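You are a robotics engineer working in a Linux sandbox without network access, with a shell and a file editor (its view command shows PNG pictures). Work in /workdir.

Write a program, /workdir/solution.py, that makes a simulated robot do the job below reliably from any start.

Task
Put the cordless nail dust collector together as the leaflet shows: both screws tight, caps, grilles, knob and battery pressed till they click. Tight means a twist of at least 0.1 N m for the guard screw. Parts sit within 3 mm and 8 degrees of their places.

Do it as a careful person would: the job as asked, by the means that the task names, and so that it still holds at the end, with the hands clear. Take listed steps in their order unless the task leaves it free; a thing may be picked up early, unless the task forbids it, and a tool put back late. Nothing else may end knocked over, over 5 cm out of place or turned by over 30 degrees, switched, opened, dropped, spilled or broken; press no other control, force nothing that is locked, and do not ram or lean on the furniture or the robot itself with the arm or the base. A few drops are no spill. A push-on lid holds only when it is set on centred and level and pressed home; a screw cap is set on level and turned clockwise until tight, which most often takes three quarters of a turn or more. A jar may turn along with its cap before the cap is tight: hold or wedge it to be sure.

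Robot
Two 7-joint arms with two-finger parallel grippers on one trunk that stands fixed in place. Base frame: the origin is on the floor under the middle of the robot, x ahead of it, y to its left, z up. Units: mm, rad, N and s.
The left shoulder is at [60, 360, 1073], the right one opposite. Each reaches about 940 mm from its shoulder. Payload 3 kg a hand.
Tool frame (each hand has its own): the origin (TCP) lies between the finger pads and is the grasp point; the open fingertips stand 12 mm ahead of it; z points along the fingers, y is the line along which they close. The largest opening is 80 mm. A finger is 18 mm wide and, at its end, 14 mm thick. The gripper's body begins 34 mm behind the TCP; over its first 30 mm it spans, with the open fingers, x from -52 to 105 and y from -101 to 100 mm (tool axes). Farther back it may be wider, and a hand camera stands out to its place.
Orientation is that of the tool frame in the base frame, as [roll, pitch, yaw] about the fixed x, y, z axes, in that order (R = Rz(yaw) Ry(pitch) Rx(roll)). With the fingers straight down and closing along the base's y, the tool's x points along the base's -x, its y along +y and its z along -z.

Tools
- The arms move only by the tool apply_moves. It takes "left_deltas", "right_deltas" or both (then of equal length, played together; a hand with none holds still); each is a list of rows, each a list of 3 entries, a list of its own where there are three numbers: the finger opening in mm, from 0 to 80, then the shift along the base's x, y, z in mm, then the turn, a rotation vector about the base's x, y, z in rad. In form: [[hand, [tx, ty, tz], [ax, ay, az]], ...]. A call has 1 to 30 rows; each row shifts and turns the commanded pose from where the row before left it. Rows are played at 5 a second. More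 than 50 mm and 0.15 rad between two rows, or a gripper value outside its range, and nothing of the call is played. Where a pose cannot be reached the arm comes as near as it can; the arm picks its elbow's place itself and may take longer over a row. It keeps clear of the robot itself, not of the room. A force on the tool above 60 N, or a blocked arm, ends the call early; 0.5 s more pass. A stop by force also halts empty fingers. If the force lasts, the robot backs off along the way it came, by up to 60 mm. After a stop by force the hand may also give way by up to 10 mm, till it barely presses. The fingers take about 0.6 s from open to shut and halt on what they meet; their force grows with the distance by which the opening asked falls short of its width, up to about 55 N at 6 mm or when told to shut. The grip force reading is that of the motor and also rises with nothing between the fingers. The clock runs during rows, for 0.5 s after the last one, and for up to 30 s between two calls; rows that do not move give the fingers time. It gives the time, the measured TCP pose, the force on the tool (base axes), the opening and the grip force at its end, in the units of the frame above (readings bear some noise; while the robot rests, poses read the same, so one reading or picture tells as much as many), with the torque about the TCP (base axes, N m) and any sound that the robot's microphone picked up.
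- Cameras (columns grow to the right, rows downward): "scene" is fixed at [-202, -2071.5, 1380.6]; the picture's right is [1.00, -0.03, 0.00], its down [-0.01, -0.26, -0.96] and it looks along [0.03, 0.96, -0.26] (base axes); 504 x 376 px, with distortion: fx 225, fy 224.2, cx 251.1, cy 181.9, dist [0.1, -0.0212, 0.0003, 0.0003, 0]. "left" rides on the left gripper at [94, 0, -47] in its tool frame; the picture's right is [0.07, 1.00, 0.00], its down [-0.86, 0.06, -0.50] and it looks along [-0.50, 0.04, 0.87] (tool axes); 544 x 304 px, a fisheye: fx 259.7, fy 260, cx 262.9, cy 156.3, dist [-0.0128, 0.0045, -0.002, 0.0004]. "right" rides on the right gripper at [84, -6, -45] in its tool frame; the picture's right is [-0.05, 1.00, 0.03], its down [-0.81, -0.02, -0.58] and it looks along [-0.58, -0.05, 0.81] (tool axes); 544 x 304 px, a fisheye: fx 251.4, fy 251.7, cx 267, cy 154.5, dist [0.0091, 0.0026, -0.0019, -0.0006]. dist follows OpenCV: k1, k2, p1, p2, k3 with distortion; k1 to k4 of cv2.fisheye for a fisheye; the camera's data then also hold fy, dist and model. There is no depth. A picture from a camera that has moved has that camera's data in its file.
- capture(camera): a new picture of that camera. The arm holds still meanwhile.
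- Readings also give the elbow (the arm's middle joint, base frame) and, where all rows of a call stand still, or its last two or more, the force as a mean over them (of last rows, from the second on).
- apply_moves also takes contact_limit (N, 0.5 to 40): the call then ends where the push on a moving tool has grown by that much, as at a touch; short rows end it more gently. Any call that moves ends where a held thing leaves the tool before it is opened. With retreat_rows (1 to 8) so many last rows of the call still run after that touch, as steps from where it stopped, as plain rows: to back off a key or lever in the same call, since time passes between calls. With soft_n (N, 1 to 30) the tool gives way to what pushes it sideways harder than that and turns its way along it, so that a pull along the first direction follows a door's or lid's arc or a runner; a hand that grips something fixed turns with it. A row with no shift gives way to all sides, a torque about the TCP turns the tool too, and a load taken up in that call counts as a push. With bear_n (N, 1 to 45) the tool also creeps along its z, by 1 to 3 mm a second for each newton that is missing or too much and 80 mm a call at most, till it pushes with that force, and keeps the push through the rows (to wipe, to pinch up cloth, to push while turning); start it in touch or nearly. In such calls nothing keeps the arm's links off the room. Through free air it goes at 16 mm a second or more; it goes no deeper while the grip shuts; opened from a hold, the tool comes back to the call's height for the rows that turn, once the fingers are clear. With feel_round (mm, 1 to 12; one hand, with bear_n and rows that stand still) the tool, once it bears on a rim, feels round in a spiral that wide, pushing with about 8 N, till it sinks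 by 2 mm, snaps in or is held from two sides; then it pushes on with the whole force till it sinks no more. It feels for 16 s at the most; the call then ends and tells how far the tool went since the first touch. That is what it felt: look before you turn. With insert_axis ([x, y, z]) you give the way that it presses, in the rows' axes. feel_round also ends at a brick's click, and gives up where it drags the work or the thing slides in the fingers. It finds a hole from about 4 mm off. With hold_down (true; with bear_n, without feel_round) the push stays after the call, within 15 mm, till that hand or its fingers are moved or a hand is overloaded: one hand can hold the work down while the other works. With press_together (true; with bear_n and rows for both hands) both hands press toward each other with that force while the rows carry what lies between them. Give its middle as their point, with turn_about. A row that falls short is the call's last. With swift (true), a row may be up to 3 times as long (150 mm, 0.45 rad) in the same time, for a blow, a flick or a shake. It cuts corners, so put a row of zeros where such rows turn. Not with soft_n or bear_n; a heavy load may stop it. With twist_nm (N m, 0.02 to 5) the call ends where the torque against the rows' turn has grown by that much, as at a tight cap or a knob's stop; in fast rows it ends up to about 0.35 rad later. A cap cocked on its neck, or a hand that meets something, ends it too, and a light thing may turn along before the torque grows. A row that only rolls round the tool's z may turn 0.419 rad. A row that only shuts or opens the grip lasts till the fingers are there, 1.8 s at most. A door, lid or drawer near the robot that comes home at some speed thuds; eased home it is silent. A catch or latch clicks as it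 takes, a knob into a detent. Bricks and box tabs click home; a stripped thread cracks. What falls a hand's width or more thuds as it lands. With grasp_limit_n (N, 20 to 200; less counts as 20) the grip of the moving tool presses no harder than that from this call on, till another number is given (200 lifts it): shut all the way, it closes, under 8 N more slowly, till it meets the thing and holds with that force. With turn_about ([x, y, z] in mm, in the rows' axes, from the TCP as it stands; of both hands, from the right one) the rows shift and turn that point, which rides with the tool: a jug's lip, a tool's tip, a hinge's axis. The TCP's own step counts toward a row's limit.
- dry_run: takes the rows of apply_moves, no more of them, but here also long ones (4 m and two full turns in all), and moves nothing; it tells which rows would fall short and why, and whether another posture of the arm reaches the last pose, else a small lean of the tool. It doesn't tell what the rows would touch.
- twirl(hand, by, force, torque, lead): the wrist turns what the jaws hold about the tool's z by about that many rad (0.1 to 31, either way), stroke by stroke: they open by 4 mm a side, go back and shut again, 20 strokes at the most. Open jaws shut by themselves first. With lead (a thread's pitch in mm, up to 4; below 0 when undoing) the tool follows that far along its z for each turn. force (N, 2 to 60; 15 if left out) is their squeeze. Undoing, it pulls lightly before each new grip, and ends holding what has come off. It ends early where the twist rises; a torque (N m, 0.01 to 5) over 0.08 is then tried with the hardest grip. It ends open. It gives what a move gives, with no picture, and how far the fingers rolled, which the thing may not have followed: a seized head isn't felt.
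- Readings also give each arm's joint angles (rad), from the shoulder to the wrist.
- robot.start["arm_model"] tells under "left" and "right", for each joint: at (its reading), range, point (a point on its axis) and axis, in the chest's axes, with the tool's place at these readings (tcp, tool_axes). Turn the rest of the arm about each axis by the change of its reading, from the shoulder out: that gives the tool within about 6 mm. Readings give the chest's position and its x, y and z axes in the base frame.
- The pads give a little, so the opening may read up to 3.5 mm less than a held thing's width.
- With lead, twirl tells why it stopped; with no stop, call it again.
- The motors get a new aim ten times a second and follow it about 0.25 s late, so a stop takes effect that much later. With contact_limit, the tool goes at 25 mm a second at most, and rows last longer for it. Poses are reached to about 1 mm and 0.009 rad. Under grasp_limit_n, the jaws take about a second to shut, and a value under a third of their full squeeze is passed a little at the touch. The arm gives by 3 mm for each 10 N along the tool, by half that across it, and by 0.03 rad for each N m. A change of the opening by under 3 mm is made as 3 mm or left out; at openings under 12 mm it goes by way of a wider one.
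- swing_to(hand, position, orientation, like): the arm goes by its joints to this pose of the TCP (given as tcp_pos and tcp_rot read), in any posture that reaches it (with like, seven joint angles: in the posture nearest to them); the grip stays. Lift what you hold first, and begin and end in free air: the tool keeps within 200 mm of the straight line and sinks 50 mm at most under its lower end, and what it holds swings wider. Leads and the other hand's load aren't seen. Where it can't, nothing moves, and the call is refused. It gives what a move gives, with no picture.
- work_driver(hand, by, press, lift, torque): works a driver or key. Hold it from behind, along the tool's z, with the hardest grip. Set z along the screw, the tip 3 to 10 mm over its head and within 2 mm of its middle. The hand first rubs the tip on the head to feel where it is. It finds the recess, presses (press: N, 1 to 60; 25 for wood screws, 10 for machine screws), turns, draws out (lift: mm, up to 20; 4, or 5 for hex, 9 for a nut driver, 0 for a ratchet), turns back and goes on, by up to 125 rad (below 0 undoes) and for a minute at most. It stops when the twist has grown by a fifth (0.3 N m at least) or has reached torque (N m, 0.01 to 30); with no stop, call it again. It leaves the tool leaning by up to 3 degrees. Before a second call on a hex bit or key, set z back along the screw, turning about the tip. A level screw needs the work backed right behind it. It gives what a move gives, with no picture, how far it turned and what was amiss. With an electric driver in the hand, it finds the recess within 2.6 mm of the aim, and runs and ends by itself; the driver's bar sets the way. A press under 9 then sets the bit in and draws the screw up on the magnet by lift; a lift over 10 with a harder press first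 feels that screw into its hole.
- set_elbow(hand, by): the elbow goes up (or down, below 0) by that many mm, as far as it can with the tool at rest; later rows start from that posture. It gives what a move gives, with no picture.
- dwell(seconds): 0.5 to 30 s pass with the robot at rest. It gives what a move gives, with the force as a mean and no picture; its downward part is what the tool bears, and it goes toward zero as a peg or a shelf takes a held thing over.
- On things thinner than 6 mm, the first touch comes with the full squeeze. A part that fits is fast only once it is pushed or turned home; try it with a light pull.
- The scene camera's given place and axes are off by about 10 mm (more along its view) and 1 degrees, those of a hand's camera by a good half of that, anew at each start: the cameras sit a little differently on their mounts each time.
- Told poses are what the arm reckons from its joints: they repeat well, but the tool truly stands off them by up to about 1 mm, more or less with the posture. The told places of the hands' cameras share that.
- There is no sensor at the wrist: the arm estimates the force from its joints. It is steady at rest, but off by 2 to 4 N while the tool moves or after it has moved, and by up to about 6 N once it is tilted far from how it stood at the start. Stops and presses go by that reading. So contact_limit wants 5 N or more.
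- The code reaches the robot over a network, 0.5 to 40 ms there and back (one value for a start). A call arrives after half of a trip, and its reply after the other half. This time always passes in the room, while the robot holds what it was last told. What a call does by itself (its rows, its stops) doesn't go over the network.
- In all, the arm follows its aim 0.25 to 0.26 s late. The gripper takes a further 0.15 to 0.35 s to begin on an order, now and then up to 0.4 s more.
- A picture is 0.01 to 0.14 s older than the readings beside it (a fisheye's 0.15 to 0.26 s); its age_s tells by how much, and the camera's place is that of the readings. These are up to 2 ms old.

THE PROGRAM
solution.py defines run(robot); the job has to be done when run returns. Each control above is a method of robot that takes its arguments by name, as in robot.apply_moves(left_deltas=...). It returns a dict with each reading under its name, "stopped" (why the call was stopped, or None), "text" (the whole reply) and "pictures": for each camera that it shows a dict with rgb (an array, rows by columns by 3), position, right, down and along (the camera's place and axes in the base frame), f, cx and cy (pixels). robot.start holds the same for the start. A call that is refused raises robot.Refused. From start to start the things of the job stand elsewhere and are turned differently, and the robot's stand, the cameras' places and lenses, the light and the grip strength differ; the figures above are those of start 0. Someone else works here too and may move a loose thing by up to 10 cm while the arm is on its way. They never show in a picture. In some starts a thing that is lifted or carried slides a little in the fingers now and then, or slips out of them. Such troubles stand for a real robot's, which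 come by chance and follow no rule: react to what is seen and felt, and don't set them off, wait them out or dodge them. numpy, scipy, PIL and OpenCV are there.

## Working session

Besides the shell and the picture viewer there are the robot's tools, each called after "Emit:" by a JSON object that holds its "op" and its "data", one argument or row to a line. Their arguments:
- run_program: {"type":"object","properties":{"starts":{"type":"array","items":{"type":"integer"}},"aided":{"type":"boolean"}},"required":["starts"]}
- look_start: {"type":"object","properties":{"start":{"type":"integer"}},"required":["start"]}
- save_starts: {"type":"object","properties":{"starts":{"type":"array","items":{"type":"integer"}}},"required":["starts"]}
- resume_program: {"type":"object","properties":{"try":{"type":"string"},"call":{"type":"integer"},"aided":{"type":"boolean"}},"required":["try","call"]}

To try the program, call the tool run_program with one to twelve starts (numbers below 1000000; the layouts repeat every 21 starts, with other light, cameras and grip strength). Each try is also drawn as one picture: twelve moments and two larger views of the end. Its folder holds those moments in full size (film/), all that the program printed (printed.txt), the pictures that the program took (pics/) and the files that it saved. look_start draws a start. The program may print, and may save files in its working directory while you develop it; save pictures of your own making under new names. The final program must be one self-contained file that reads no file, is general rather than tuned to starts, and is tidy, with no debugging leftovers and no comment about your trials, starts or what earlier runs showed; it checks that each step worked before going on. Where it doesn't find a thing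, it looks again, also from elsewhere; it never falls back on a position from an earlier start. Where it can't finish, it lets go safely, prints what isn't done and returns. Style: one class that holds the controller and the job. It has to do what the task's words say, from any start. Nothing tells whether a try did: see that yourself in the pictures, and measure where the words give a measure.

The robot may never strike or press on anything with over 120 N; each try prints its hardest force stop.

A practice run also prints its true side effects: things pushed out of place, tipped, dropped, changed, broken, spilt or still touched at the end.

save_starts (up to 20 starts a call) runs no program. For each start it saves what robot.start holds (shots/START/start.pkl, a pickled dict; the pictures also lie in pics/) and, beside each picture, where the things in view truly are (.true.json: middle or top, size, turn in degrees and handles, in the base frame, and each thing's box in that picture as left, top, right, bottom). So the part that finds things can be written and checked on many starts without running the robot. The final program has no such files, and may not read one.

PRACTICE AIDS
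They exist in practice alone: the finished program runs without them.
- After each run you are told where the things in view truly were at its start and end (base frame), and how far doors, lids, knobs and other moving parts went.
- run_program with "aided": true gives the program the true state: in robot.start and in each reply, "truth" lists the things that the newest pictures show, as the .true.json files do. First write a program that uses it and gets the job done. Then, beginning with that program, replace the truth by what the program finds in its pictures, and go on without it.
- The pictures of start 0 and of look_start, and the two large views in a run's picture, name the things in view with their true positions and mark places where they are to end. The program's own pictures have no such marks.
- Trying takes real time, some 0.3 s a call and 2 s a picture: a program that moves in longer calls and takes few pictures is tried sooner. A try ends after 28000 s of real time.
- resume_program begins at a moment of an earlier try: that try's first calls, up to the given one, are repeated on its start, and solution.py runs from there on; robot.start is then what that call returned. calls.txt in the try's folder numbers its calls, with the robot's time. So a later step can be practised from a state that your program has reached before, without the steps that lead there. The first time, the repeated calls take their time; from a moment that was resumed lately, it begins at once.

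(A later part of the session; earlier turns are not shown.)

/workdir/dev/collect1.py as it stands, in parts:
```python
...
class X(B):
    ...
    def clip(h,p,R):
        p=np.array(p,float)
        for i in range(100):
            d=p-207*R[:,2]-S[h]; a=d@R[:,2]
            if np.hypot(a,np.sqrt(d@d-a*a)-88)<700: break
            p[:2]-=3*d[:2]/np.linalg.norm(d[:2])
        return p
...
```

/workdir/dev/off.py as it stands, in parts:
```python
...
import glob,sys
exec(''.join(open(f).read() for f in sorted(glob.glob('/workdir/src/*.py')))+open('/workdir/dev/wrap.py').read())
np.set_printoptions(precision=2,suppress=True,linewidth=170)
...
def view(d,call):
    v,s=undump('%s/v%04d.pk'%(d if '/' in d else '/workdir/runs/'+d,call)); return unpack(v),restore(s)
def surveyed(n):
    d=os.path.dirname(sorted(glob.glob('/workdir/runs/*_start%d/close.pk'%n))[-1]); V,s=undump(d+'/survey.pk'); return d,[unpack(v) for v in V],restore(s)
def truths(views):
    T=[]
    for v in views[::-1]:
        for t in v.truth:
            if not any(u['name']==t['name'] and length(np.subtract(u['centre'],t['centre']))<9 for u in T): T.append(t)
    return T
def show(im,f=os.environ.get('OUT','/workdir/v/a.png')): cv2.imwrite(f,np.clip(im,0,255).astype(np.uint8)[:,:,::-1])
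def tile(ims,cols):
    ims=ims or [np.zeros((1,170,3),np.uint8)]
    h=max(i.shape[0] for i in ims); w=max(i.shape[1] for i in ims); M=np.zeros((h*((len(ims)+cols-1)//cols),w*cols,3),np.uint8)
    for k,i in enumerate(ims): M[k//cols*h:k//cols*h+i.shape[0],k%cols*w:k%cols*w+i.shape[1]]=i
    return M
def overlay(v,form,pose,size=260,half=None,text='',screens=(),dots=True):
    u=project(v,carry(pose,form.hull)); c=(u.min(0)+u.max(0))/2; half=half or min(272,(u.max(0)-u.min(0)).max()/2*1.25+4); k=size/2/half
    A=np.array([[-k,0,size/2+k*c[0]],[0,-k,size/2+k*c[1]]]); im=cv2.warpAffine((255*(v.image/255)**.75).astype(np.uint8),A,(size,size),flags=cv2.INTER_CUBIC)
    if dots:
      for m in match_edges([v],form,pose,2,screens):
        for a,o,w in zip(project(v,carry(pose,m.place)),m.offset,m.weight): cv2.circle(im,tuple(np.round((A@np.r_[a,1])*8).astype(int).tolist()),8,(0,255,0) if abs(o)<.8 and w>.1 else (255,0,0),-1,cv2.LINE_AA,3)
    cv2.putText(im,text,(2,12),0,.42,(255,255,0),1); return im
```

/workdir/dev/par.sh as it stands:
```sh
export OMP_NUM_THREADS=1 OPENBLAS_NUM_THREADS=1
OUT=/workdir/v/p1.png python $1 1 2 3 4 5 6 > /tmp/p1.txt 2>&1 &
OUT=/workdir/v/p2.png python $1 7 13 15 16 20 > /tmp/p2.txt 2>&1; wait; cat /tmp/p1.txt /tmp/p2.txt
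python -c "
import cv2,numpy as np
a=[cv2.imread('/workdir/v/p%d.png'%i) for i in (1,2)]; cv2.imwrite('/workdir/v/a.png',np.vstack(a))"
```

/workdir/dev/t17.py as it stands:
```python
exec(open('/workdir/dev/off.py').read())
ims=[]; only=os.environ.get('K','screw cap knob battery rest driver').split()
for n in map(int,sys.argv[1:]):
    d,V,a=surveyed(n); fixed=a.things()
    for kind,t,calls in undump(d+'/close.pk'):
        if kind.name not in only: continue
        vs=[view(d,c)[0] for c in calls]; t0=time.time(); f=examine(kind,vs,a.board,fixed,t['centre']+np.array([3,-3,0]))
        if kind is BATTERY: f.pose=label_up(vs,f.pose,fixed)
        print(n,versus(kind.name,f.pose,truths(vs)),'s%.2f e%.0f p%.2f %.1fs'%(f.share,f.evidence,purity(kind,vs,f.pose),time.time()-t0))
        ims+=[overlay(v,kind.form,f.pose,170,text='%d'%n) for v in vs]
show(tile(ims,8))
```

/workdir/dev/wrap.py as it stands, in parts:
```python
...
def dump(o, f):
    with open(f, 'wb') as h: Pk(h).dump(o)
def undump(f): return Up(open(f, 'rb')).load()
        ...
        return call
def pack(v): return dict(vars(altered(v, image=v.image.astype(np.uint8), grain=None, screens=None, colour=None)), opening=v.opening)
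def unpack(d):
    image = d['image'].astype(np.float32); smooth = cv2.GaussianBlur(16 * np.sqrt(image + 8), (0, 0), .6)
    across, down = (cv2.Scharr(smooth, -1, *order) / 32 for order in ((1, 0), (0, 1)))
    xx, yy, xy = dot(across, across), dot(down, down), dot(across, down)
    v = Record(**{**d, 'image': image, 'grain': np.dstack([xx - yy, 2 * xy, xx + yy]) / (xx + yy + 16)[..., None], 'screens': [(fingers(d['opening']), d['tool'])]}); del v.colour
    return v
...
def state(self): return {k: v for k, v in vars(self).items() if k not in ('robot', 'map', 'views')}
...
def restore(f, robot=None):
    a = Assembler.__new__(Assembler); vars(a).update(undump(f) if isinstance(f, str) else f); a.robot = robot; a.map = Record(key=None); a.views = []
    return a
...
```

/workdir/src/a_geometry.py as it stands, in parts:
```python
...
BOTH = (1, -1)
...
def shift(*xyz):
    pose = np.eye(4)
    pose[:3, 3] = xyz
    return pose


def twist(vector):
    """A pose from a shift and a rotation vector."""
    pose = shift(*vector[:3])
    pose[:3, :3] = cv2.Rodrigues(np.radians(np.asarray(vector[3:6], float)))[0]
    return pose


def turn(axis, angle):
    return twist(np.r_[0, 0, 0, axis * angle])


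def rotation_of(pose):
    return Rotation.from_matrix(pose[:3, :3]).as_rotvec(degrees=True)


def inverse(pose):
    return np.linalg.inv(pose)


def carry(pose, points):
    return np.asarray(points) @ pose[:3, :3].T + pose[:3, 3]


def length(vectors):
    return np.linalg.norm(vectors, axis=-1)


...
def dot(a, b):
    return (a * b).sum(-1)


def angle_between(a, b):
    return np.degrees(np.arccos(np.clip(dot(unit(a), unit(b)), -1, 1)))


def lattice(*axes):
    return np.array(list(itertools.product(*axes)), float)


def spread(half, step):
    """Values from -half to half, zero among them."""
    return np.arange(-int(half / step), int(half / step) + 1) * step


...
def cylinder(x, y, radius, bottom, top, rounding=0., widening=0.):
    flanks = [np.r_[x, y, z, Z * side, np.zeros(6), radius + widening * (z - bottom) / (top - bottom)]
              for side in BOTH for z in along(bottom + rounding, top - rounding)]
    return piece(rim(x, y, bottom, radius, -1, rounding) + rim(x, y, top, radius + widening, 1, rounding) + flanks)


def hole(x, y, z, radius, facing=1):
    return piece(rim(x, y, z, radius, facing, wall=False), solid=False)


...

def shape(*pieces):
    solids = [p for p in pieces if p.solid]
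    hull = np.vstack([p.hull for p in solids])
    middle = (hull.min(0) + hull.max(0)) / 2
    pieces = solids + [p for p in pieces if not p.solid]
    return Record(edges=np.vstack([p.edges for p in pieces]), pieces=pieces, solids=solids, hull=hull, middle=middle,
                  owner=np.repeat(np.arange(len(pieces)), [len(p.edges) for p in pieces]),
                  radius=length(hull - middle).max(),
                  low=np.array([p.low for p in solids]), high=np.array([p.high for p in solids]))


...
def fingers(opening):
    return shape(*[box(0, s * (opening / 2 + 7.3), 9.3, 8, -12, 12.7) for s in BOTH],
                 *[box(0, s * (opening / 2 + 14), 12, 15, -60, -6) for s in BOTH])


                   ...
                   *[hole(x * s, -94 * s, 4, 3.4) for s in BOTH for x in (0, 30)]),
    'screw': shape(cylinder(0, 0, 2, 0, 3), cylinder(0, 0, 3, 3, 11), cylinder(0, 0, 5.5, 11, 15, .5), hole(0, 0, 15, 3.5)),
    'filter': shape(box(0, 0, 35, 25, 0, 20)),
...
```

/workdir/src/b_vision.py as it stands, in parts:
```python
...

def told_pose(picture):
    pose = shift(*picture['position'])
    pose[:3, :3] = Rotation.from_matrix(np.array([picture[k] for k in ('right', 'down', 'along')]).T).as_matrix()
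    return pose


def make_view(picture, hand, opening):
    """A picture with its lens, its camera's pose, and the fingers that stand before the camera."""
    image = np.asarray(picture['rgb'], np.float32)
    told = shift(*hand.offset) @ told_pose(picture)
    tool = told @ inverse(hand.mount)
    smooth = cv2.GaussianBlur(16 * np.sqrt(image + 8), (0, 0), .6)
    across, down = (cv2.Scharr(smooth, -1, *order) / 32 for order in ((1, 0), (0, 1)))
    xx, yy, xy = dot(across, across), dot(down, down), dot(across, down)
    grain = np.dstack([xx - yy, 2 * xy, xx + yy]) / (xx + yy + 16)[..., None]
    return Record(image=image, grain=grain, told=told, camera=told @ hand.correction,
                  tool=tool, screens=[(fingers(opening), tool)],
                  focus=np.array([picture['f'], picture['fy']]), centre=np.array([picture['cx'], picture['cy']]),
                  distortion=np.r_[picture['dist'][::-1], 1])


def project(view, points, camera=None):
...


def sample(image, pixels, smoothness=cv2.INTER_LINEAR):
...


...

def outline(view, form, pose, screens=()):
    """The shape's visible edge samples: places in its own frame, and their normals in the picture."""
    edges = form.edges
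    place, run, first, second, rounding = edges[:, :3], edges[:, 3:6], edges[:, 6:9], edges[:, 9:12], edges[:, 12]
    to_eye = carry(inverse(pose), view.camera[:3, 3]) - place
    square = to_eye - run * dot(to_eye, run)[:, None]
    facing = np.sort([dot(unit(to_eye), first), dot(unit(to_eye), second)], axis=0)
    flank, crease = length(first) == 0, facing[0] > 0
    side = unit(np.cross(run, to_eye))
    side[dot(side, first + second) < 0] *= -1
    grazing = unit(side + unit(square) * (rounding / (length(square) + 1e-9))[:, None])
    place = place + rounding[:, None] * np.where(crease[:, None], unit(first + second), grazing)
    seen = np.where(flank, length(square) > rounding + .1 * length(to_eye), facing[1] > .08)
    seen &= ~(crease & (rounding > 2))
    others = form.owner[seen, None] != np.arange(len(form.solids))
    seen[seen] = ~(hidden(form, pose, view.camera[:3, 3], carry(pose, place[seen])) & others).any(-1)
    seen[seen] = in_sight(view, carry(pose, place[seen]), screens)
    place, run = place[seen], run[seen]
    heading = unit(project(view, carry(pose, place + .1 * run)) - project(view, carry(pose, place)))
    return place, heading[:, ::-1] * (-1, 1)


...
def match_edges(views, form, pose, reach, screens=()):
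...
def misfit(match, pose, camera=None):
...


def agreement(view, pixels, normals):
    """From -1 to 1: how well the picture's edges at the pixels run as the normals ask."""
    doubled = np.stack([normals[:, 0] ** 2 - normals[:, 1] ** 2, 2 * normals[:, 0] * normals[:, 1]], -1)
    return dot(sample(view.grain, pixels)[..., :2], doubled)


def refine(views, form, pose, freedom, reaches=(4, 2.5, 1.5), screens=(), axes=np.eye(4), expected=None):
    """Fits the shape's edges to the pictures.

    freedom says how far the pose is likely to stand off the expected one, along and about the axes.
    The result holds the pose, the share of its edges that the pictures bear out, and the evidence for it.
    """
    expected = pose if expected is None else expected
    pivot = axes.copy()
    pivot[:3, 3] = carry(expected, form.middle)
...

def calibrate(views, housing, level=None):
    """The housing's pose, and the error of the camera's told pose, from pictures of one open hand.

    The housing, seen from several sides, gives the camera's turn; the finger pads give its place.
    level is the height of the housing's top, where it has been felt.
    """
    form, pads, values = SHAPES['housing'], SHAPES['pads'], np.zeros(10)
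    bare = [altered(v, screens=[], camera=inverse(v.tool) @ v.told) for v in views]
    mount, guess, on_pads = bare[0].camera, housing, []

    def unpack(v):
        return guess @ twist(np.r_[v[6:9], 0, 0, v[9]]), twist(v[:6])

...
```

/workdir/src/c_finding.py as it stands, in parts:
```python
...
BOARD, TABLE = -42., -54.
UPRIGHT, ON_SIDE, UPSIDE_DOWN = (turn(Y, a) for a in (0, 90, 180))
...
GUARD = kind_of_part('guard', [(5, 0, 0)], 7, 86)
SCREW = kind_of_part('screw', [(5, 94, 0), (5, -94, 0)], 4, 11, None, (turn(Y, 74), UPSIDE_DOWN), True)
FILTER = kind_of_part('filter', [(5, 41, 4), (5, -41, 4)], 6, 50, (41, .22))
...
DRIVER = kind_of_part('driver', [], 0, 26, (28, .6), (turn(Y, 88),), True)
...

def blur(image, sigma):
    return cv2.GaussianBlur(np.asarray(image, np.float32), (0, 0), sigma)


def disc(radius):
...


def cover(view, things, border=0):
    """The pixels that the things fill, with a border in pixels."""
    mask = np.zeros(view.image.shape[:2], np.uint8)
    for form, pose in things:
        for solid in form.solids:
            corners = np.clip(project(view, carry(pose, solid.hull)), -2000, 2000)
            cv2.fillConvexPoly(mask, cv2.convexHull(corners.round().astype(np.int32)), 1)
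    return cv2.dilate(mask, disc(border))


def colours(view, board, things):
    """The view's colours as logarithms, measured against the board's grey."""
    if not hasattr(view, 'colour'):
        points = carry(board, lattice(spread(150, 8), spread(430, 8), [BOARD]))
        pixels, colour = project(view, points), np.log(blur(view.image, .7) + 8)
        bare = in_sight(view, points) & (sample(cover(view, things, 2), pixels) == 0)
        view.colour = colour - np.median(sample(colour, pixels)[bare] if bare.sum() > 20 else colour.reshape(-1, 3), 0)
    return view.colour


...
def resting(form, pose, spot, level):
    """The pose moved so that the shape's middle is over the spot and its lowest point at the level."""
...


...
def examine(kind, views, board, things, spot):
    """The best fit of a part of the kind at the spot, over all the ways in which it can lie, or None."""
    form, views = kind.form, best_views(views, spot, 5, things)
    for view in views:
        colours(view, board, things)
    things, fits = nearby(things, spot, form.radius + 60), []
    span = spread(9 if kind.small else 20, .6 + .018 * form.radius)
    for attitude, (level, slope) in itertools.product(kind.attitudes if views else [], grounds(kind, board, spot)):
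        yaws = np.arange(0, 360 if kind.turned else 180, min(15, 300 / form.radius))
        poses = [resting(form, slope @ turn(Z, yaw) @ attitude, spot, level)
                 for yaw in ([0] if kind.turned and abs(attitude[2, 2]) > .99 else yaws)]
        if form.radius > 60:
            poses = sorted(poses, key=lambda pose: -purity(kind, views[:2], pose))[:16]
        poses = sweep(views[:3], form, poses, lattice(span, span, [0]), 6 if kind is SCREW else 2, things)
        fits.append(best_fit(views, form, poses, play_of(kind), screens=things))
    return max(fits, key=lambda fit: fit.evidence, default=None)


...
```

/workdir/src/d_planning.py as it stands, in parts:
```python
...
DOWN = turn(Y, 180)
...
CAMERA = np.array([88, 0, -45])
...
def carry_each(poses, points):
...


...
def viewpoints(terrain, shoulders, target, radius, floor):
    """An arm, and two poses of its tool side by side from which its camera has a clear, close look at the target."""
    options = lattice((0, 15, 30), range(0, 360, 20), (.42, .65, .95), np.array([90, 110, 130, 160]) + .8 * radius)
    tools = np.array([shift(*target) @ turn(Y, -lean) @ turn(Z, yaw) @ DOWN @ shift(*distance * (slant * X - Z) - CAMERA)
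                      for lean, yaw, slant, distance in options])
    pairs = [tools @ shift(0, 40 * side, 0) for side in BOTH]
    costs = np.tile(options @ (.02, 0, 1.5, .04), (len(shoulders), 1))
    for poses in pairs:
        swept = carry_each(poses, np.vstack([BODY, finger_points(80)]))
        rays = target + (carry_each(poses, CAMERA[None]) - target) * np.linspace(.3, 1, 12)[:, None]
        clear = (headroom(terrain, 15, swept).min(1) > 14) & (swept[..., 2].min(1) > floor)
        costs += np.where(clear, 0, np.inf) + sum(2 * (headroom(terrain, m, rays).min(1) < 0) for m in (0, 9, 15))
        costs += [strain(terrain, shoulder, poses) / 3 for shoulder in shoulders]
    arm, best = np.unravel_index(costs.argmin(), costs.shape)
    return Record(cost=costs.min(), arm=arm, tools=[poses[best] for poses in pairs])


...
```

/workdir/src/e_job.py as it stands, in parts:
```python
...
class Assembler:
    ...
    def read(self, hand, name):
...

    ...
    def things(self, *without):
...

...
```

View /workdir/v/a.png

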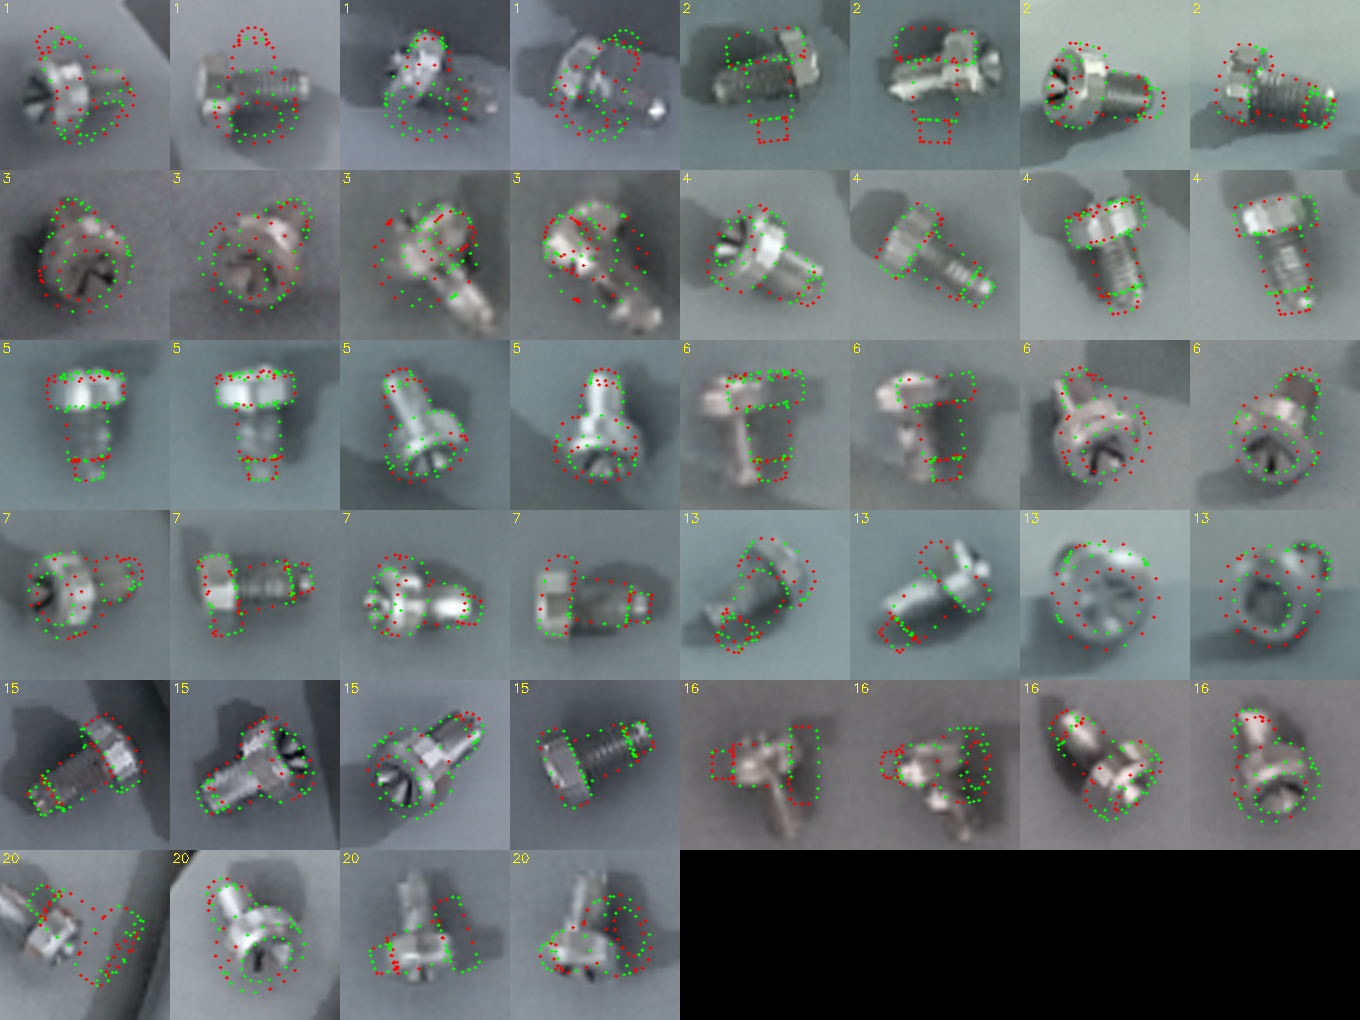

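```bash
cd /workdir && cat > dev/t18.py <<'E'
exec(open('/workdir/dev/off.py').read())
S=[]
for n in (1,2,3,4,5,6,7,13,15,16,20):
    d,V,a=surveyed(n)
    for kind,t,calls in undump(d+'/close.pk'):
        if kind is SCREW:
            vs=[view(d,c)[0] for c in calls]; t=min([u for u in truths(vs) if u['name']==t['name']] or [t],key=lambda u:length(np.subtract(u['centre'],t['centre'])))
            S.append((n,np.array(t['centre']),a.board[2,3]+(BOARD if t['centre'][2]>a.board[2,3]-43 else TABLE),[pack(v) for v in vs],t,state(a)))
dump(S,'dev/screws.pk'); ims=[]; print(S[0][4])
for n,c,z,vs,t,_ in S:
    vs=[unpack(v) for v in vs]; G=lattice(c[0]-spread(20,.36),c[1]-spread(20,.36),[z]).reshape(111,111,3)
    I=[np.log(sample(v.image,project(v,G),cv2.INTER_CUBIC).mean(-1)+8) for v in vs]; I=[i-np.median(i) for i in I]
    im=np.ascontiguousarray(np.clip(128+140*np.hstack(I+[I[0]-I[1]-np.median(I[0]-I[1])]),0,255).astype(np.uint8)[...,None].repeat(3,2)); cv2.putText(im,str(len(ims)),(2,12),0,.42,(255,255,0),1); ims.append(im)
show(tile(ims,4))
E
python3 dev/t18.py
```

```text
{'name': 'guard screw', 'centre': [525.0, -63.0, 730.0], 'size': [11.0, 11.0, 15.0], 'yaw': -62.0, 'tilt': 74, 'foot_top_z': [722.0, 739.0]}
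```

View /workdir/v/a.png

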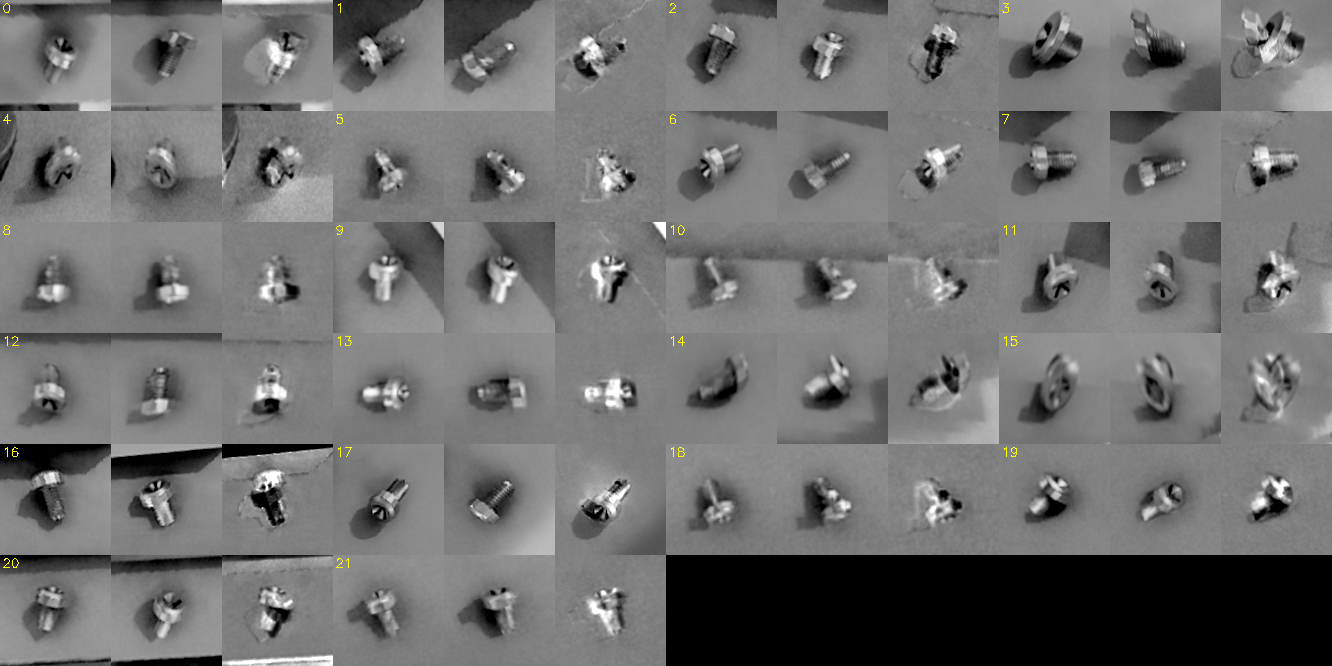

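```bash
cd /workdir && python3 - <<'E'
p='src/a_geometry.py'; s=open(p).read()
s=s.replace("shape(cylinder(0, 0, 2, 0, 3), cylinder(0, 0, 3, 3, 11), cylinder(0, 0, 5.5, 11, 15, .5), hole(0, 0, 15, 3.5))","shape(cylinder(0, 0, 1.7, 0, 2.5), cylinder(0, 0, 2.7, 2.5, 11), cylinder(0, 0, 5.2, 11, 15, .3),\n                   hole(0, 0, 15, 3))")
open(p,'w').write(s)
E
cat > dev/t19.py <<'E'
exec(open('/workdir/dev/off.py').read())
from scipy.optimize import minimize
from scipy.special import logsumexp
S=undump('dev/screws.pk'); YAW=[-20,125,-20,65,165,-145,127,100,180,-8,-155,-170,178,-90,-65,180,18,138,-160,-45,-17,10]
F=[];OK=[];form=SCREW.form; yaws=np.arange(0,360,10); sh=lattice(spread(7,.5),spread(7,.5),[0]); PO=[]
sat=lambda x,k:x/(x+k)
for (n,c,z,vs,t,_),yw in zip(S,YAW):
    vs=[unpack(v) for v in vs]; G=lattice(c[0]+spread(30,.5),c[1]+spread(30,.5),[z]).reshape(121,121,3); px=[project(v,G) for v in vs]
    I=[blur(np.log(sample(v.image,p,cv2.INTER_CUBIC).clip(0).mean(-1)+8),.5) for v,p in zip(vs,px)]
    D=I[0]-I[1]; D=np.abs(D-cv2.medianBlur((128+60*D).clip(0,255).astype(np.uint8),41)/60+128/60)
    poses=[resting(form,turn(Z,y)@turn(Y,74),c,z) for y in yaws]; f=0
    for v,i,p in zip(vs,I,px):
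        th=lambda op,r:cv2.morphologyEx(i,op,disc(r)); g=np.hypot(*np.gradient(i))
        maps=[np.ones_like(i),sat(th(cv2.MORPH_TOPHAT,3),.15),sat(th(cv2.MORPH_TOPHAT,10),.15),sat(th(cv2.MORPH_BLACKHAT,3),.15),sat(g,.05),sat(blur(np.abs(cv2.Laplacian(i,-1)),1),.05),sat(D,.15)]
        rows=[]
        for pose in poses:
            m=np.zeros((121,121),np.uint8); eye=v.camera[:3,3]
            for s_ in form.solids:
                q=carry(pose,s_.hull); q=eye+(q-eye)*((z-eye[2])/(q[:,2]-eye[2]))[:,None]; cv2.fillConvexPoly(m,cv2.convexHull(((q-G[0,0])[:,1::-1]*2).round().astype(np.int32)),1)
            m=m[14:-14,14:-14].astype(np.float32)
            place,normals=outline(v,form,pose); pts=carry(pose,place); pix=project(v,pts); sl=np.stack([project(v,pts+a)-pix for a in np.eye(3)])
            rows.append(np.stack([cv2.matchTemplate(k.astype(np.float32),m,cv2.TM_CCORR).ravel()/100 for k in maps]+[(agreement(v,pix+np.tensordot(sh,sl,1),normals)-.2).sum(1)/10],1))
        f=f+np.array(rows)
    F.append(f.reshape(-1,f.shape[-1])); OK.append(((np.abs((yaws-yw+180)%360-180)<=10)[:,None]&(length(sh)<1.3)).ravel()); PO.append((vs,poses))
def fit(use,ex=None):
    def loss(w):
        L=.02*w@w; g=.04*w
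        for k,(f,o) in enumerate(zip(F,OK)):
            if k==ex: continue
            f=f[:,use]; s=f@w; a,b=logsumexp(s),logsumexp(s[o]); L+=a-b; g=g+np.exp(s-a)@f-np.exp(s[o]-b)@f[o]
        return L,g
    return minimize(loss,np.zeros(len(use)),jac=True,method='L-BFGS-B')
for use in ([7],[0,2,7],[0,1,7],[0,6,7],[0,2,5,7],[0,2,6,7],[0,2,3,7],list(range(8))):
    r=fit(use); E=[];M=[]
    for f,yw in zip(F,YAW):
        s=(f[:,use]@r.x).reshape(36,-1); k=np.unravel_index(s.argmax(),s.shape); dy=(yaws-yw+180)%360-180; E.append(dy[k[0]]); M.append(s[abs(dy)<25].max()-s[abs(dy)>40].max())
    print(use,'%.1f'%r.fun,r.x,np.array(E),np.sort(M)[:4].round(1))
E
python3 dev/t19.py
```

```text
[7] 64.6 [4.15] [ -80   -5   70   35   15 -125  113    0    0   -2 -105    0   12   10 -115    0    2   22  -30   -5   -3  120] [-3.4 -2.8 -1.8 -1.4]
[0, 2, 7] 23.9 [0.14 5.   2.31] [ 30  -5 -10  35  15  -5  -7   0   0  -2   5 -10  12  10  -5   0   2   2   0  -5  -3  10] [0.7 1.2 2.3 2.8]
[0, 1, 7] 19.5 [0.68 9.06 2.09] [ 10  -5 -10  35  15  -5  -7   0   0  -2   5 -10  12  10  -5   0   2   2   0  -5  -3  10] [3.9 4.5 4.7 5.2]
[0, 6, 7] 42.5 [-1.62  5.1   2.86] [  30   -5  -10   35    5 -135   -7    0    0   -2 -115    0   12   10   -5    0   -8   12   50   -5   -3   10] [-2.  -0.9 -0.8 -0.1]
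[0, 2, 5, 7] 20.1 [-0.38  4.16  2.96  2.14] [ 10  -5 -10  25  15  -5  -7   0   0  -2   5 -10  12  10  -5   0   2  12   0  -5  -3  10] [1.5 2.8 4.3 5. ]
[0, 2, 6, 7] 23.8 [-0.05  4.93  0.41  2.2 ] [ 30  -5 -10  35  15  -5  -7   0   0  -2   5 -10  12  10  -5   0   2   2   0  -5  -3  10] [0.7 0.9 2.3 3.6]
[0, 2, 3, 7] 20.7 [-0.34  5.71  4.84  2.32] [ 10  -5 -10  25  15  -5  -7   0   0  -2   5 -10  12  10  -5   0   2   2  10  -5  -3  10] [0.8 1.8 4.1 4.1]
[0, 1, 2, 3, 4, 5, 6, 7] 16.4 [-0.09  6.24  3.6   3.38  0.4   2.28 -4.97  2.18] [  0  -5 -10  25  15  -5  -7   0   0  -2   5 -10  12  10  -5   0   2   2   0  -5  -3  10] [2.8 4.2 5.8 6. ]
```

```bash
cd /workdir && python3 - <<'E'
p='src/a_geometry.py'; s=open(p).read()
s=s.replace("def shape(*pieces):\n","def shape(*pieces, shiny=False):\n").replace('''    pieces = solids + [p for p in pieces if not p.solid]
    return Record(''','''    pieces = solids + [p for p in pieces if not p.solid]
    return Record(shiny=shiny, ''').replace("pieces=pieces, solids=solids, hull=hull, middle=middle,\n","pieces=pieces, solids=solids, hull=hull,\n").replace("                  radius=length(hull - middle).max(),","                  middle=middle, radius=length(hull - middle).max(),")
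s=s.replace("hole(0, 0, 15, 3))","hole(0, 0, 15, 3), shiny=True)")
open(p,'w').write(s)
c=open('src/c_finding.py').read()
i,j=c.index('def blur('),c.index('def colours('); block=c[i:j]; c=c[:i]+c[j:]
c=c.replace("6 if kind is SCREW else 2, things)","2, things)")
open('src/c_finding.py','w').write(c)
p='src/b_vision.py'; s=open(p).read()
s=s.replace('def told_pose(',block[:block.index('def cover(')]+'''def layers(image):
    """The picture, how its edges run at each pixel, and how much each pixel glints."""
    smooth = blur(16 * np.sqrt(image + 8), .6)
    across, down = (cv2.Scharr(smooth, -1, *order) / 32 for order in ((1, 0), (0, 1)))
    xx, yy, xy = dot(across, across), dot(down, down), dot(across, down)
    peaks = cv2.morphologyEx(blur(np.log(image.mean(-1) + 8), .5), cv2.MORPH_TOPHAT, disc(3))
    return dict(image=image, grain=np.dstack([xx - yy, 2 * xy]) / (xx + yy + 16)[..., None], glint=peaks / (peaks + .15))


def told_pose(''')
i,j=s.index("    image = np.asarray(picture['rgb']"),s.index("                  focus=")
s=s[:i]+'''    told = shift(*hand.offset) @ told_pose(picture)
    tool = told @ inverse(hand.mount)
    return Record(**layers(np.asarray(picture['rgb'], np.float32)), told=told, camera=told @ hand.correction,
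                  tool=tool, screens=[(fingers(opening), tool)],
'''+s[j:]
s=s.replace("def outline(",block[block.index('def cover('):]+"def outline(").replace("sample(view.grain, pixels)[..., :2]","sample(view.grain, pixels)")
i,j=s.index("def refine("),s.index("def calibrate(")
s=s[:i]+'''def merits(view, form, pose, shifts, screens):
    """How well the picture suits the shape at each shift of the pose. Shiny metal also shows by its glints."""
    place, normals = outline(view, form, pose, screens)
    if not len(place):
        return np.zeros(len(shifts))
    points = carry(pose, place)
    pixels = project(view, points)
    slopes = np.stack([project(view, points + axis) - pixels for axis in np.eye(3)])
    merit = (agreement(view, pixels + np.tensordot(shifts, slopes, 1), normals) - .2).sum(1)
    if form.shiny:
        inside = np.argwhere(cover(view, [(form, pose)]))[::2, ::-1]
        merit += 225 * sample(view.glint, inside + (shifts @ slopes.mean(1))[:, None]).mean(1)
    return merit


def sweep(views, form, poses, shifts, keep, screens=()):
    """Tries every pose at every shift and gives the few that suit the pictures best."""
    ranking = []
    for pose in poses:
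        merit = sum(merits(view, form, pose, shifts, screens) for view in views)
        ranking.append((merit.max(), shift(*shifts[merit.argmax()]) @ pose))
    return [pose for _, pose in sorted(ranking, key=lambda entry: -entry[0])[:keep]]


def fit_edges(views, form, posed, change, freedom, reaches, screens):
    for reach in reaches:
        matches = match_edges(views, form, posed(change), reach, screens)

        def errors(values):
            return np.concatenate([np.zeros(0)] + [misfit(m, posed(values)) for m in matches])

        for _ in range(3):
            error = errors(change)
            slopes = np.stack([(errors(change + step) - error) / .01 for step in np.eye(6) * .01], 1)
            trust, prior = 1 / (.35 + (2.5 * error / reach) ** 2), 1 / freedom ** 2
            change = change - np.linalg.solve(slopes.T * trust @ slopes + np.diag(prior),
                                              slopes.T * trust @ error + prior * change)
    support = extent = 0
    for m in match_edges(views, form, posed(change), 2, screens):
        room = 1 / np.exp(-cdist(m.pixels, m.pixels, 'sqeuclidean') / 3).sum(1)
        support += room @ (np.exp(-m.offset ** 2 / 1.5) * np.sqrt(m.weight) * (agreement(m.view, m.pixels, m.normals) > .25))
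        extent += room.sum()
    return Record(pose=posed(change), extent=extent, share=support / (extent + 3), evidence=support - .3 * extent)


def fit_glints(views, form, posed, change, freedom, screens):
    moves = lattice(*[spread(f, .4) if f > .9 else [0] for f in freedom[:3]], [0], [0], [0])
    shifts = moves[:, :3] @ [(posed(step) - posed(0 * step))[:3, 3] for step in np.eye(6)[:3]]
    fits = []
    for turned in lattice([0], [0], [0], *[spread(1.5 * f, 4) for f in freedom[3:]]) + change:
        merit = sum(merits(view, form, posed(turned), shifts, screens) for view in views) - 2 * length((turned + moves) / freedom) ** 2
        fits.append((merit.max(), posed(turned + moves[merit.argmax()])))
    merit, pose = max(fits, key=lambda fit: fit[0])
    counts = [len(outline(view, form, pose, screens)[0]) for view in views]
    return Record(pose=pose, extent=sum(counts), share=merit / 100 / max(np.count_nonzero(counts), 1), evidence=merit)


def refine(views, form, pose, freedom, reaches=(4, 2.5, 1.5), screens=(), axes=np.eye(4), expected=None):
    """Fits the shape to the pictures.

    freedom says how far the pose is likely to stand off the expected one, along and about the axes.
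    The result holds the pose, the extent of its visible edges, the share of them that the pictures
    bear out, and the evidence for it.
    """
    expected, freedom = pose if expected is None else expected, np.array(freedom, float)
    pivot = axes.copy()
    pivot[:3, 3] = carry(expected, form.middle)
    rest = inverse(pivot) @ expected
    change = untwist(inverse(pivot) @ pose @ inverse(rest))

    def posed(values):
        return pivot @ twist(values) @ rest

    if form.shiny:
        return fit_glints(views, form, posed, change, freedom, screens)
    return fit_edges(views, form, posed, change, freedom, reaches, screens)


def best_fit(views, form, poses, freedom, **options):
    return max((refine(views, form, pose, freedom, **options) for pose in poses), key=lambda fit: fit.evidence)


'''+s[j:]
open(p,'w').write(s)
p='src/a_geometry.py'; s=open(p).read()
s=s.replace('''def inverse(''','''def untwist(pose):
    return np.r_[pose[:3, 3], rotation_of(pose)]


def inverse(''')
open(p,'w').write(s)
p='dev/wrap.py'; s=open(p).read()
i,j=s.index("def unpack"),s.index("_look = ")
s=s[:i]+'''def unpack(d):
    v = Record(**{**d, **layers(d['image'].astype(np.float32)), 'screens': [(fingers(d['opening']), d['tool'])]}); del v.colour
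    return v
'''+s[j:]
s=s.replace("grain=None,","grain=None, glint=None,")
open(p,'w').write(s)
E
cat > dev/t20.py <<'E'
exec(open('/workdir/dev/off.py').read())
S=undump('dev/screws.pk'); YAW=[-20,125,-20,90,175,-145,127,100,180,-8,-155,-170,178,-90,-65,180,18,138,-160,-45,-17,10]; ims=[]; out=[]
for (n,c,z,vs,t,st),yw in zip(S,YAW):
    vs=[unpack(v) for v in vs]; a=restore(st); t0=time.time(); f=examine(SCREW,vs,a.board,a.things(),c+[3,-3,0]); dt=time.time()-t0
    bg=[examine(SCREW,vs,a.board,a.things(),c+d) for d in ((25,0,0),(-25,0,0),(0,25,0))]
    out.append('%d %s y%d t%d s%.2f bg%s'%(n,(carry(f.pose,SCREW.form.middle)-c).round(1),(np.degrees(np.arctan2(f.pose[1,2],f.pose[0,2]))-yw+180)%360-180,angle_between(f.pose[:3,2],Z),f.share,np.array([b.share for b in bg if b])))
    ims+=[overlay(v,SCREW.form,f.pose,110,text='%d'%n) for v in vs]
for k in range(0,22,2): print(out[k],'|',out[k+1])
print(dt); show(tile(ims,12))
E
python3 dev/t20.py
```

```text
1 [-0.8  0.   0.4] y5 t74 s0.51 bg[0.13 0.14 0.06] | 1 [0.4 0.  0.4] y-5 t74 s0.72 bg[0.14 0.19 0.4 ]
2 [-0.4  0.  -0.3] y-10 t74 s0.71 bg[0.11 0.06 0.24] | 2 [-0.   0.  -0.3] y4 t74 s0.47 bg[0.31 0.07 0.03]
3 [-0.   0.   0.3] y1 t74 s0.75 bg[0.23 0.29 0.45] | 3 [-0.  -0.7  0.3] y-1 t74 s0.84 bg[0.13 0.2  0.14]
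4 [ 0.3 -0.8 -1.8] y-7 t74 s0.55 bg[0.08 0.21 0.03] | 4 [-0.  -0.7 -1.8] y-2 t74 s0.53 bg[ 0.38 -0.03  0.63]
5 [ 0.7 -0.7 -0.5] y0 t74 s0.80 bg[0.09 0.08 0.02] | 5 [-0.  -0.4 -0.5] y1 t74 s0.84 bg[0.43 0.05 0.14]
6 [0.7 0.4 0.3] y9 t74 s0.80 bg[0.24 0.09 0.11] | 6 [-0.4  0.   0.3] y-6 t74 s0.63 bg[0.22 0.2  0.09]
7 [0.4 0.8 0. ] y13 t74 s0.62 bg[ 0.05  0.17 -0.03] | 7 [-0.   0.8  0. ] y8 t74 s0.81 bg[ 0.07 -0.01 -0.02]
13 [-0.8  1.9 -0.1] y-3 t74 s0.47 bg[0.08 0.03 0.07] | 13 [-0.8  0.8 -0.1] y0 t74 s0.67 bg[0.3 0.3 0. ]
15 [-0.8  0.4 -1.8] y-7 t74 s0.70 bg[0.11 0.04] | 15 [-0.4  0.  -1.8] y8 t74 s0.68 bg[-0.04  0.07  0.27]
16 [-2.3 -1.9  2.9] y164 t179 s0.80 bg[0.19 0.1  0.07] | 16 [-0.8  0.4 -0.6] y-7 t74 s0.75 bg[0.05 0.05 0.04]
20 [-0.4  0.  -0.9] y-2 t74 s0.75 bg[0.25 0.24 0.06] | 20 [-0.   0.  -0.9] y12 t74 s0.77 bg[0.08 0.1  0.07]
0.2772986888885498
```

```bash
cd /workdir && python3 - <<'E'
p='src/d_planning.py'; s=open(p).read()
i,j=s.index("    options = lattice((0, 15, 30), range"),s.index("    for poses in pairs:")
s=s[:i]+'''    options = lattice((0, 15, 30), range(0, 360, 20), (0, 15), (.42, .75), np.array([95, 110, 130, 160]) + .8 * radius)
    tools = np.array([shift(*target) @ turn(Y, -lean) @ turn(Z, yaw) @ turn(Y, pitch) @ DOWN
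                      @ shift(*distance * (slant * X - Z) - CAMERA) for lean, yaw, pitch, slant, distance in options])
    pairs = [tools @ shift(0, (30 + .3 * radius) * side, 0) for side in BOTH]
    sight = carry_each(tools, CAMERA[None])[:, 0] - target
    costs = np.tile(.035 * length(sight) + (angle_between(sight, Z) / 25) ** 2, (len(shoulders), 1))
'''+s[j:]
open(p,'w').write(s)
p='src/c_finding.py'; s=open(p).read()
s=s.replace("(turn(Y, 74), UPSIDE_DOWN)","(turn(Y, 74),)"); open(p,'w').write(s)
E
sed -i "s/ims+=\[overlay(v,kind.form,f.pose,170,text='%d'%n) for v in vs\]/ims+=[overlay(v,kind.form,f.pose,170,text='%d'%n) for v in vs[:1]]/" dev/t17.py
K="cap knob rest battery" bash dev/par.sh dev/t17.py | sed 's/@.*err//; s/ e[0-9-]* p/ p/; s/ [0-9.]*s$//; s/\(\.[0-9]\)[0-9]/\1/g; s/  */ /g' | sort -k2,2.3 -s | paste - - -
cat > /tmp/t.py <<'E'
exec(open('/workdir/dev/off.py').read())
ims=[]
for n in (1,7,13):
    d,V,a=surveyed(n)
    for kind,t,calls in undump(d+'/close.pk'):
        if kind is DRIVER:
            vs=[view(d,c)[0] for c in calls]; f=examine(kind,vs,a.board,a.things(),np.array(t['centre'])); print(t,carry(inverse(f.pose),t['centre']),f.share)
            v=vs[0]; e=carry(inverse(f.pose),v.camera[:3,3]); P=f.pose@turn(Z,np.degrees(np.arctan2(e[1],e[0])))
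            g=lattice([0],spread(21,.2),np.arange(-15,215,.2)).reshape(211,-1,3); im=np.ascontiguousarray((255*(sample(v.image,project(v,carry(P,g)),cv2.INTER_CUBIC).clip(0,255)/255)**.7).astype(np.uint8))
            for z in range(0,201,10):
                for y in (-15,0,15): cv2.circle(im,((z+15)*5,105+5*y),1+(z%50==0),(0,255,0),-1)
            ims.append(im)
show(tile(ims,1))
E
python3 /tmp/t.py
```

```text
1 battery[ 0.0 0.6 -0.6] t89/90 s0.8 p0.9	2 battery[ 0.3 0.1 -2. ] t0/0 s0.8 p0.8	3 battery[ 0.4 -0.0 -1.1] t88/90 s0.8 p0.8
4 battery[-0.0 -0.7 -1.0] t89/90 s0.8 p0.9	5 battery[ 0.5 -0.7 -1.0] t90/90 s0.8 p0.8	6 battery[ 0.1 0.7 -1.7] t89/90 s0.8 p0.8
7 battery[-0.1 0.1 -0.7] t89/90 s0.7 p0.8	13 battery[-0.3 0.1 -1.8] t90/90 s0.8 p0.9	15 battery[-1.2 0.5 -1.3] t0/0 s0.8 p0.9
16 battery[ 0.0 0.8 -1.2] t89/90 s0.7 p0.8	20 battery[-0.4 0.3 -1.5] t90/90 s0.8 p0.8	1 cap[-0.6 0.9 -0.3] t0/0 s0.7 p0.9
1 cap[-0.4 0.0 -0.6] t0/0 s0.8 p0.9	2 cap[-1.8 -0.8 -1.7] t0/0 s0.7 p0.9	2 cap[-0.0 -0.7 -2.0] t0/0 s0.7 p0.7
3 cap[ 0.7 0.3 -1.6] t0/0 s0.8 p0.8	3 cap[-0.4 -0.3 -0.9] t0/0 s0.8 p0.9	4 cap[-0.4 -0.8 -1.7] t0/0 s0.8 p0.9
4 cap[ 0.2 -0.6 -1.7] t0/0 s0.8 p0.9	5 cap[ 0.2 -0.7 -0.8] t0/0 s0.8 p0.7	5 cap[ 1.2 -1.0 -0.8] t0/0 s0.8 p0.9
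6 cap[ 0.1 0.0 -1.8] t0/0 s0.8 p0.9	6 cap[ 0.8 -0.6 -0.9] t0/0 s0.7 p0.8	7 cap[ 0.3 -0.1 -0.7] t0/0 s0.8 p0.8
7 cap[ 0.2 0.3 -1.4] t0/0 s0.8 p0.9	13 cap[-0.1 -0.1 -1.5] t0/0 s0.7 p0.9	13 cap[ 0.1 0.0 -1.8] t0/0 s0.9 p0.8
15 cap[-0.4 -0.4 -1.7] t0/0 s0.7 p0.9	15 cap[ 0.2 0.5 -1.7] t0/0 s0.7 p0.9	16 cap[-0.5 0.1 -0.4] t180/180 s0.8 p0.9
16 cap[-0.1 -0.3 -2.2] t0/0 s0.8 p0.9	20 cap[ 0.2 -0.7 -1.8] t180/180 s0.7 p0.9	20 cap[-0.4 -0.2 -1.7] t0/0 s0.8 p0.8
1 knob[-0.7 0.7 -1.0] t0/0 s0.7 p1.0	2 knob[-0.1 0.2 -2.0] t0/0 s0.6 p1.0	3 knob[ 0.0 -0.0 -1.5] t0/0 s0.7 p1.0
4 knob[ 0.1 -1.4 -1.1] t0/0 s0.6 p1.0	5 knob[ 0.4 -0.4 -0.9] t0/0 s0.6 p1.0	6 knob[-0.4 0.4 -1.9] t0/0 s0.6 p1.0
7 knob[-0.4 -0.2 -0.5] t0/0 s0.3 p1.0	13 knob[ 0.7 0.5 -1.4] t0/0 s0.6 p1.0	15 knob[-0.5 0.6 -1.4] t0/0 s0.6 p1.0
16 knob[-0.2 -0.2 -0.8] t0/0 s0.6 p1.0	20 knob[-0.1 0.8 -1.9] t0/0 s0.6 p1.0	1 rest[-0.5 0.2 -1.9 ] t2/0 s0.8 p0.9
2 rest[-0.7 -0.6 -3.0] t2/2 s0.9 p0.9	3 rest[-0.1 -0.6 -2.2] t1/0 s0.9 p0.9	4 rest[-0.2 -1.2 -3.1 ] t2/0 s0.8 p0.9
5 rest[-3.2 -1.2 0.3] t36/0 s0.8 p0.9	6 rest[ 1.3 0.8 -1.9] t3/0 s0.9 p0.9	7 rest[ 0.6 -0.2 -2.0] t38/37 s0.9 p0.9
13 rest[ 0.0 -0.6 -2.1] t2/0 s0.9 p0.9	15 rest[-0.4 0.4 -2.7] t1/0 s0.8 p0.9	16 rest[ 0.1 -0.6 -2.5] t24/21 s0.9 p0.9
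20 rest[ 0.8 -0.3 -4.0] t1/0 s0.9 p0.9		
{'name': 'cross screwdriver', 'centre': [600.0, -332.0, 754.0], 'size': [204.0, 34.0, 31.0], 'yaw': -89.0, 'tilt': 0, 'foot_top_z': [738.0, 769.0], 'handles': [[600.0, -276.0, 753.0]]} [-2.38  0.01 98.82] 0.5667126943896938
{'name': 'cross screwdriver', 'centre': [602.0, -369.0, 745.0], 'size': [204.0, 34.0, 31.0], 'yaw': -90.0, 'tilt': 0, 'foot_top_z': [730.0, 761.0], 'handles': [[602.0, -313.0, 745.0]]} [-1.58 -0.45 99.11] 0.5319707409125681
{'name': 'cross screwdriver', 'centre': [604.0, -412.0, 750.0], 'size': [204.0, 34.0, 31.0], 'yaw': -93.0, 'tilt': 0, 'foot_top_z': [735.0, 766.0], 'handles': [[607.0, -355.0, 750.0]]} [-2.66 -1.14 97.76] 0.5801708803276128
```

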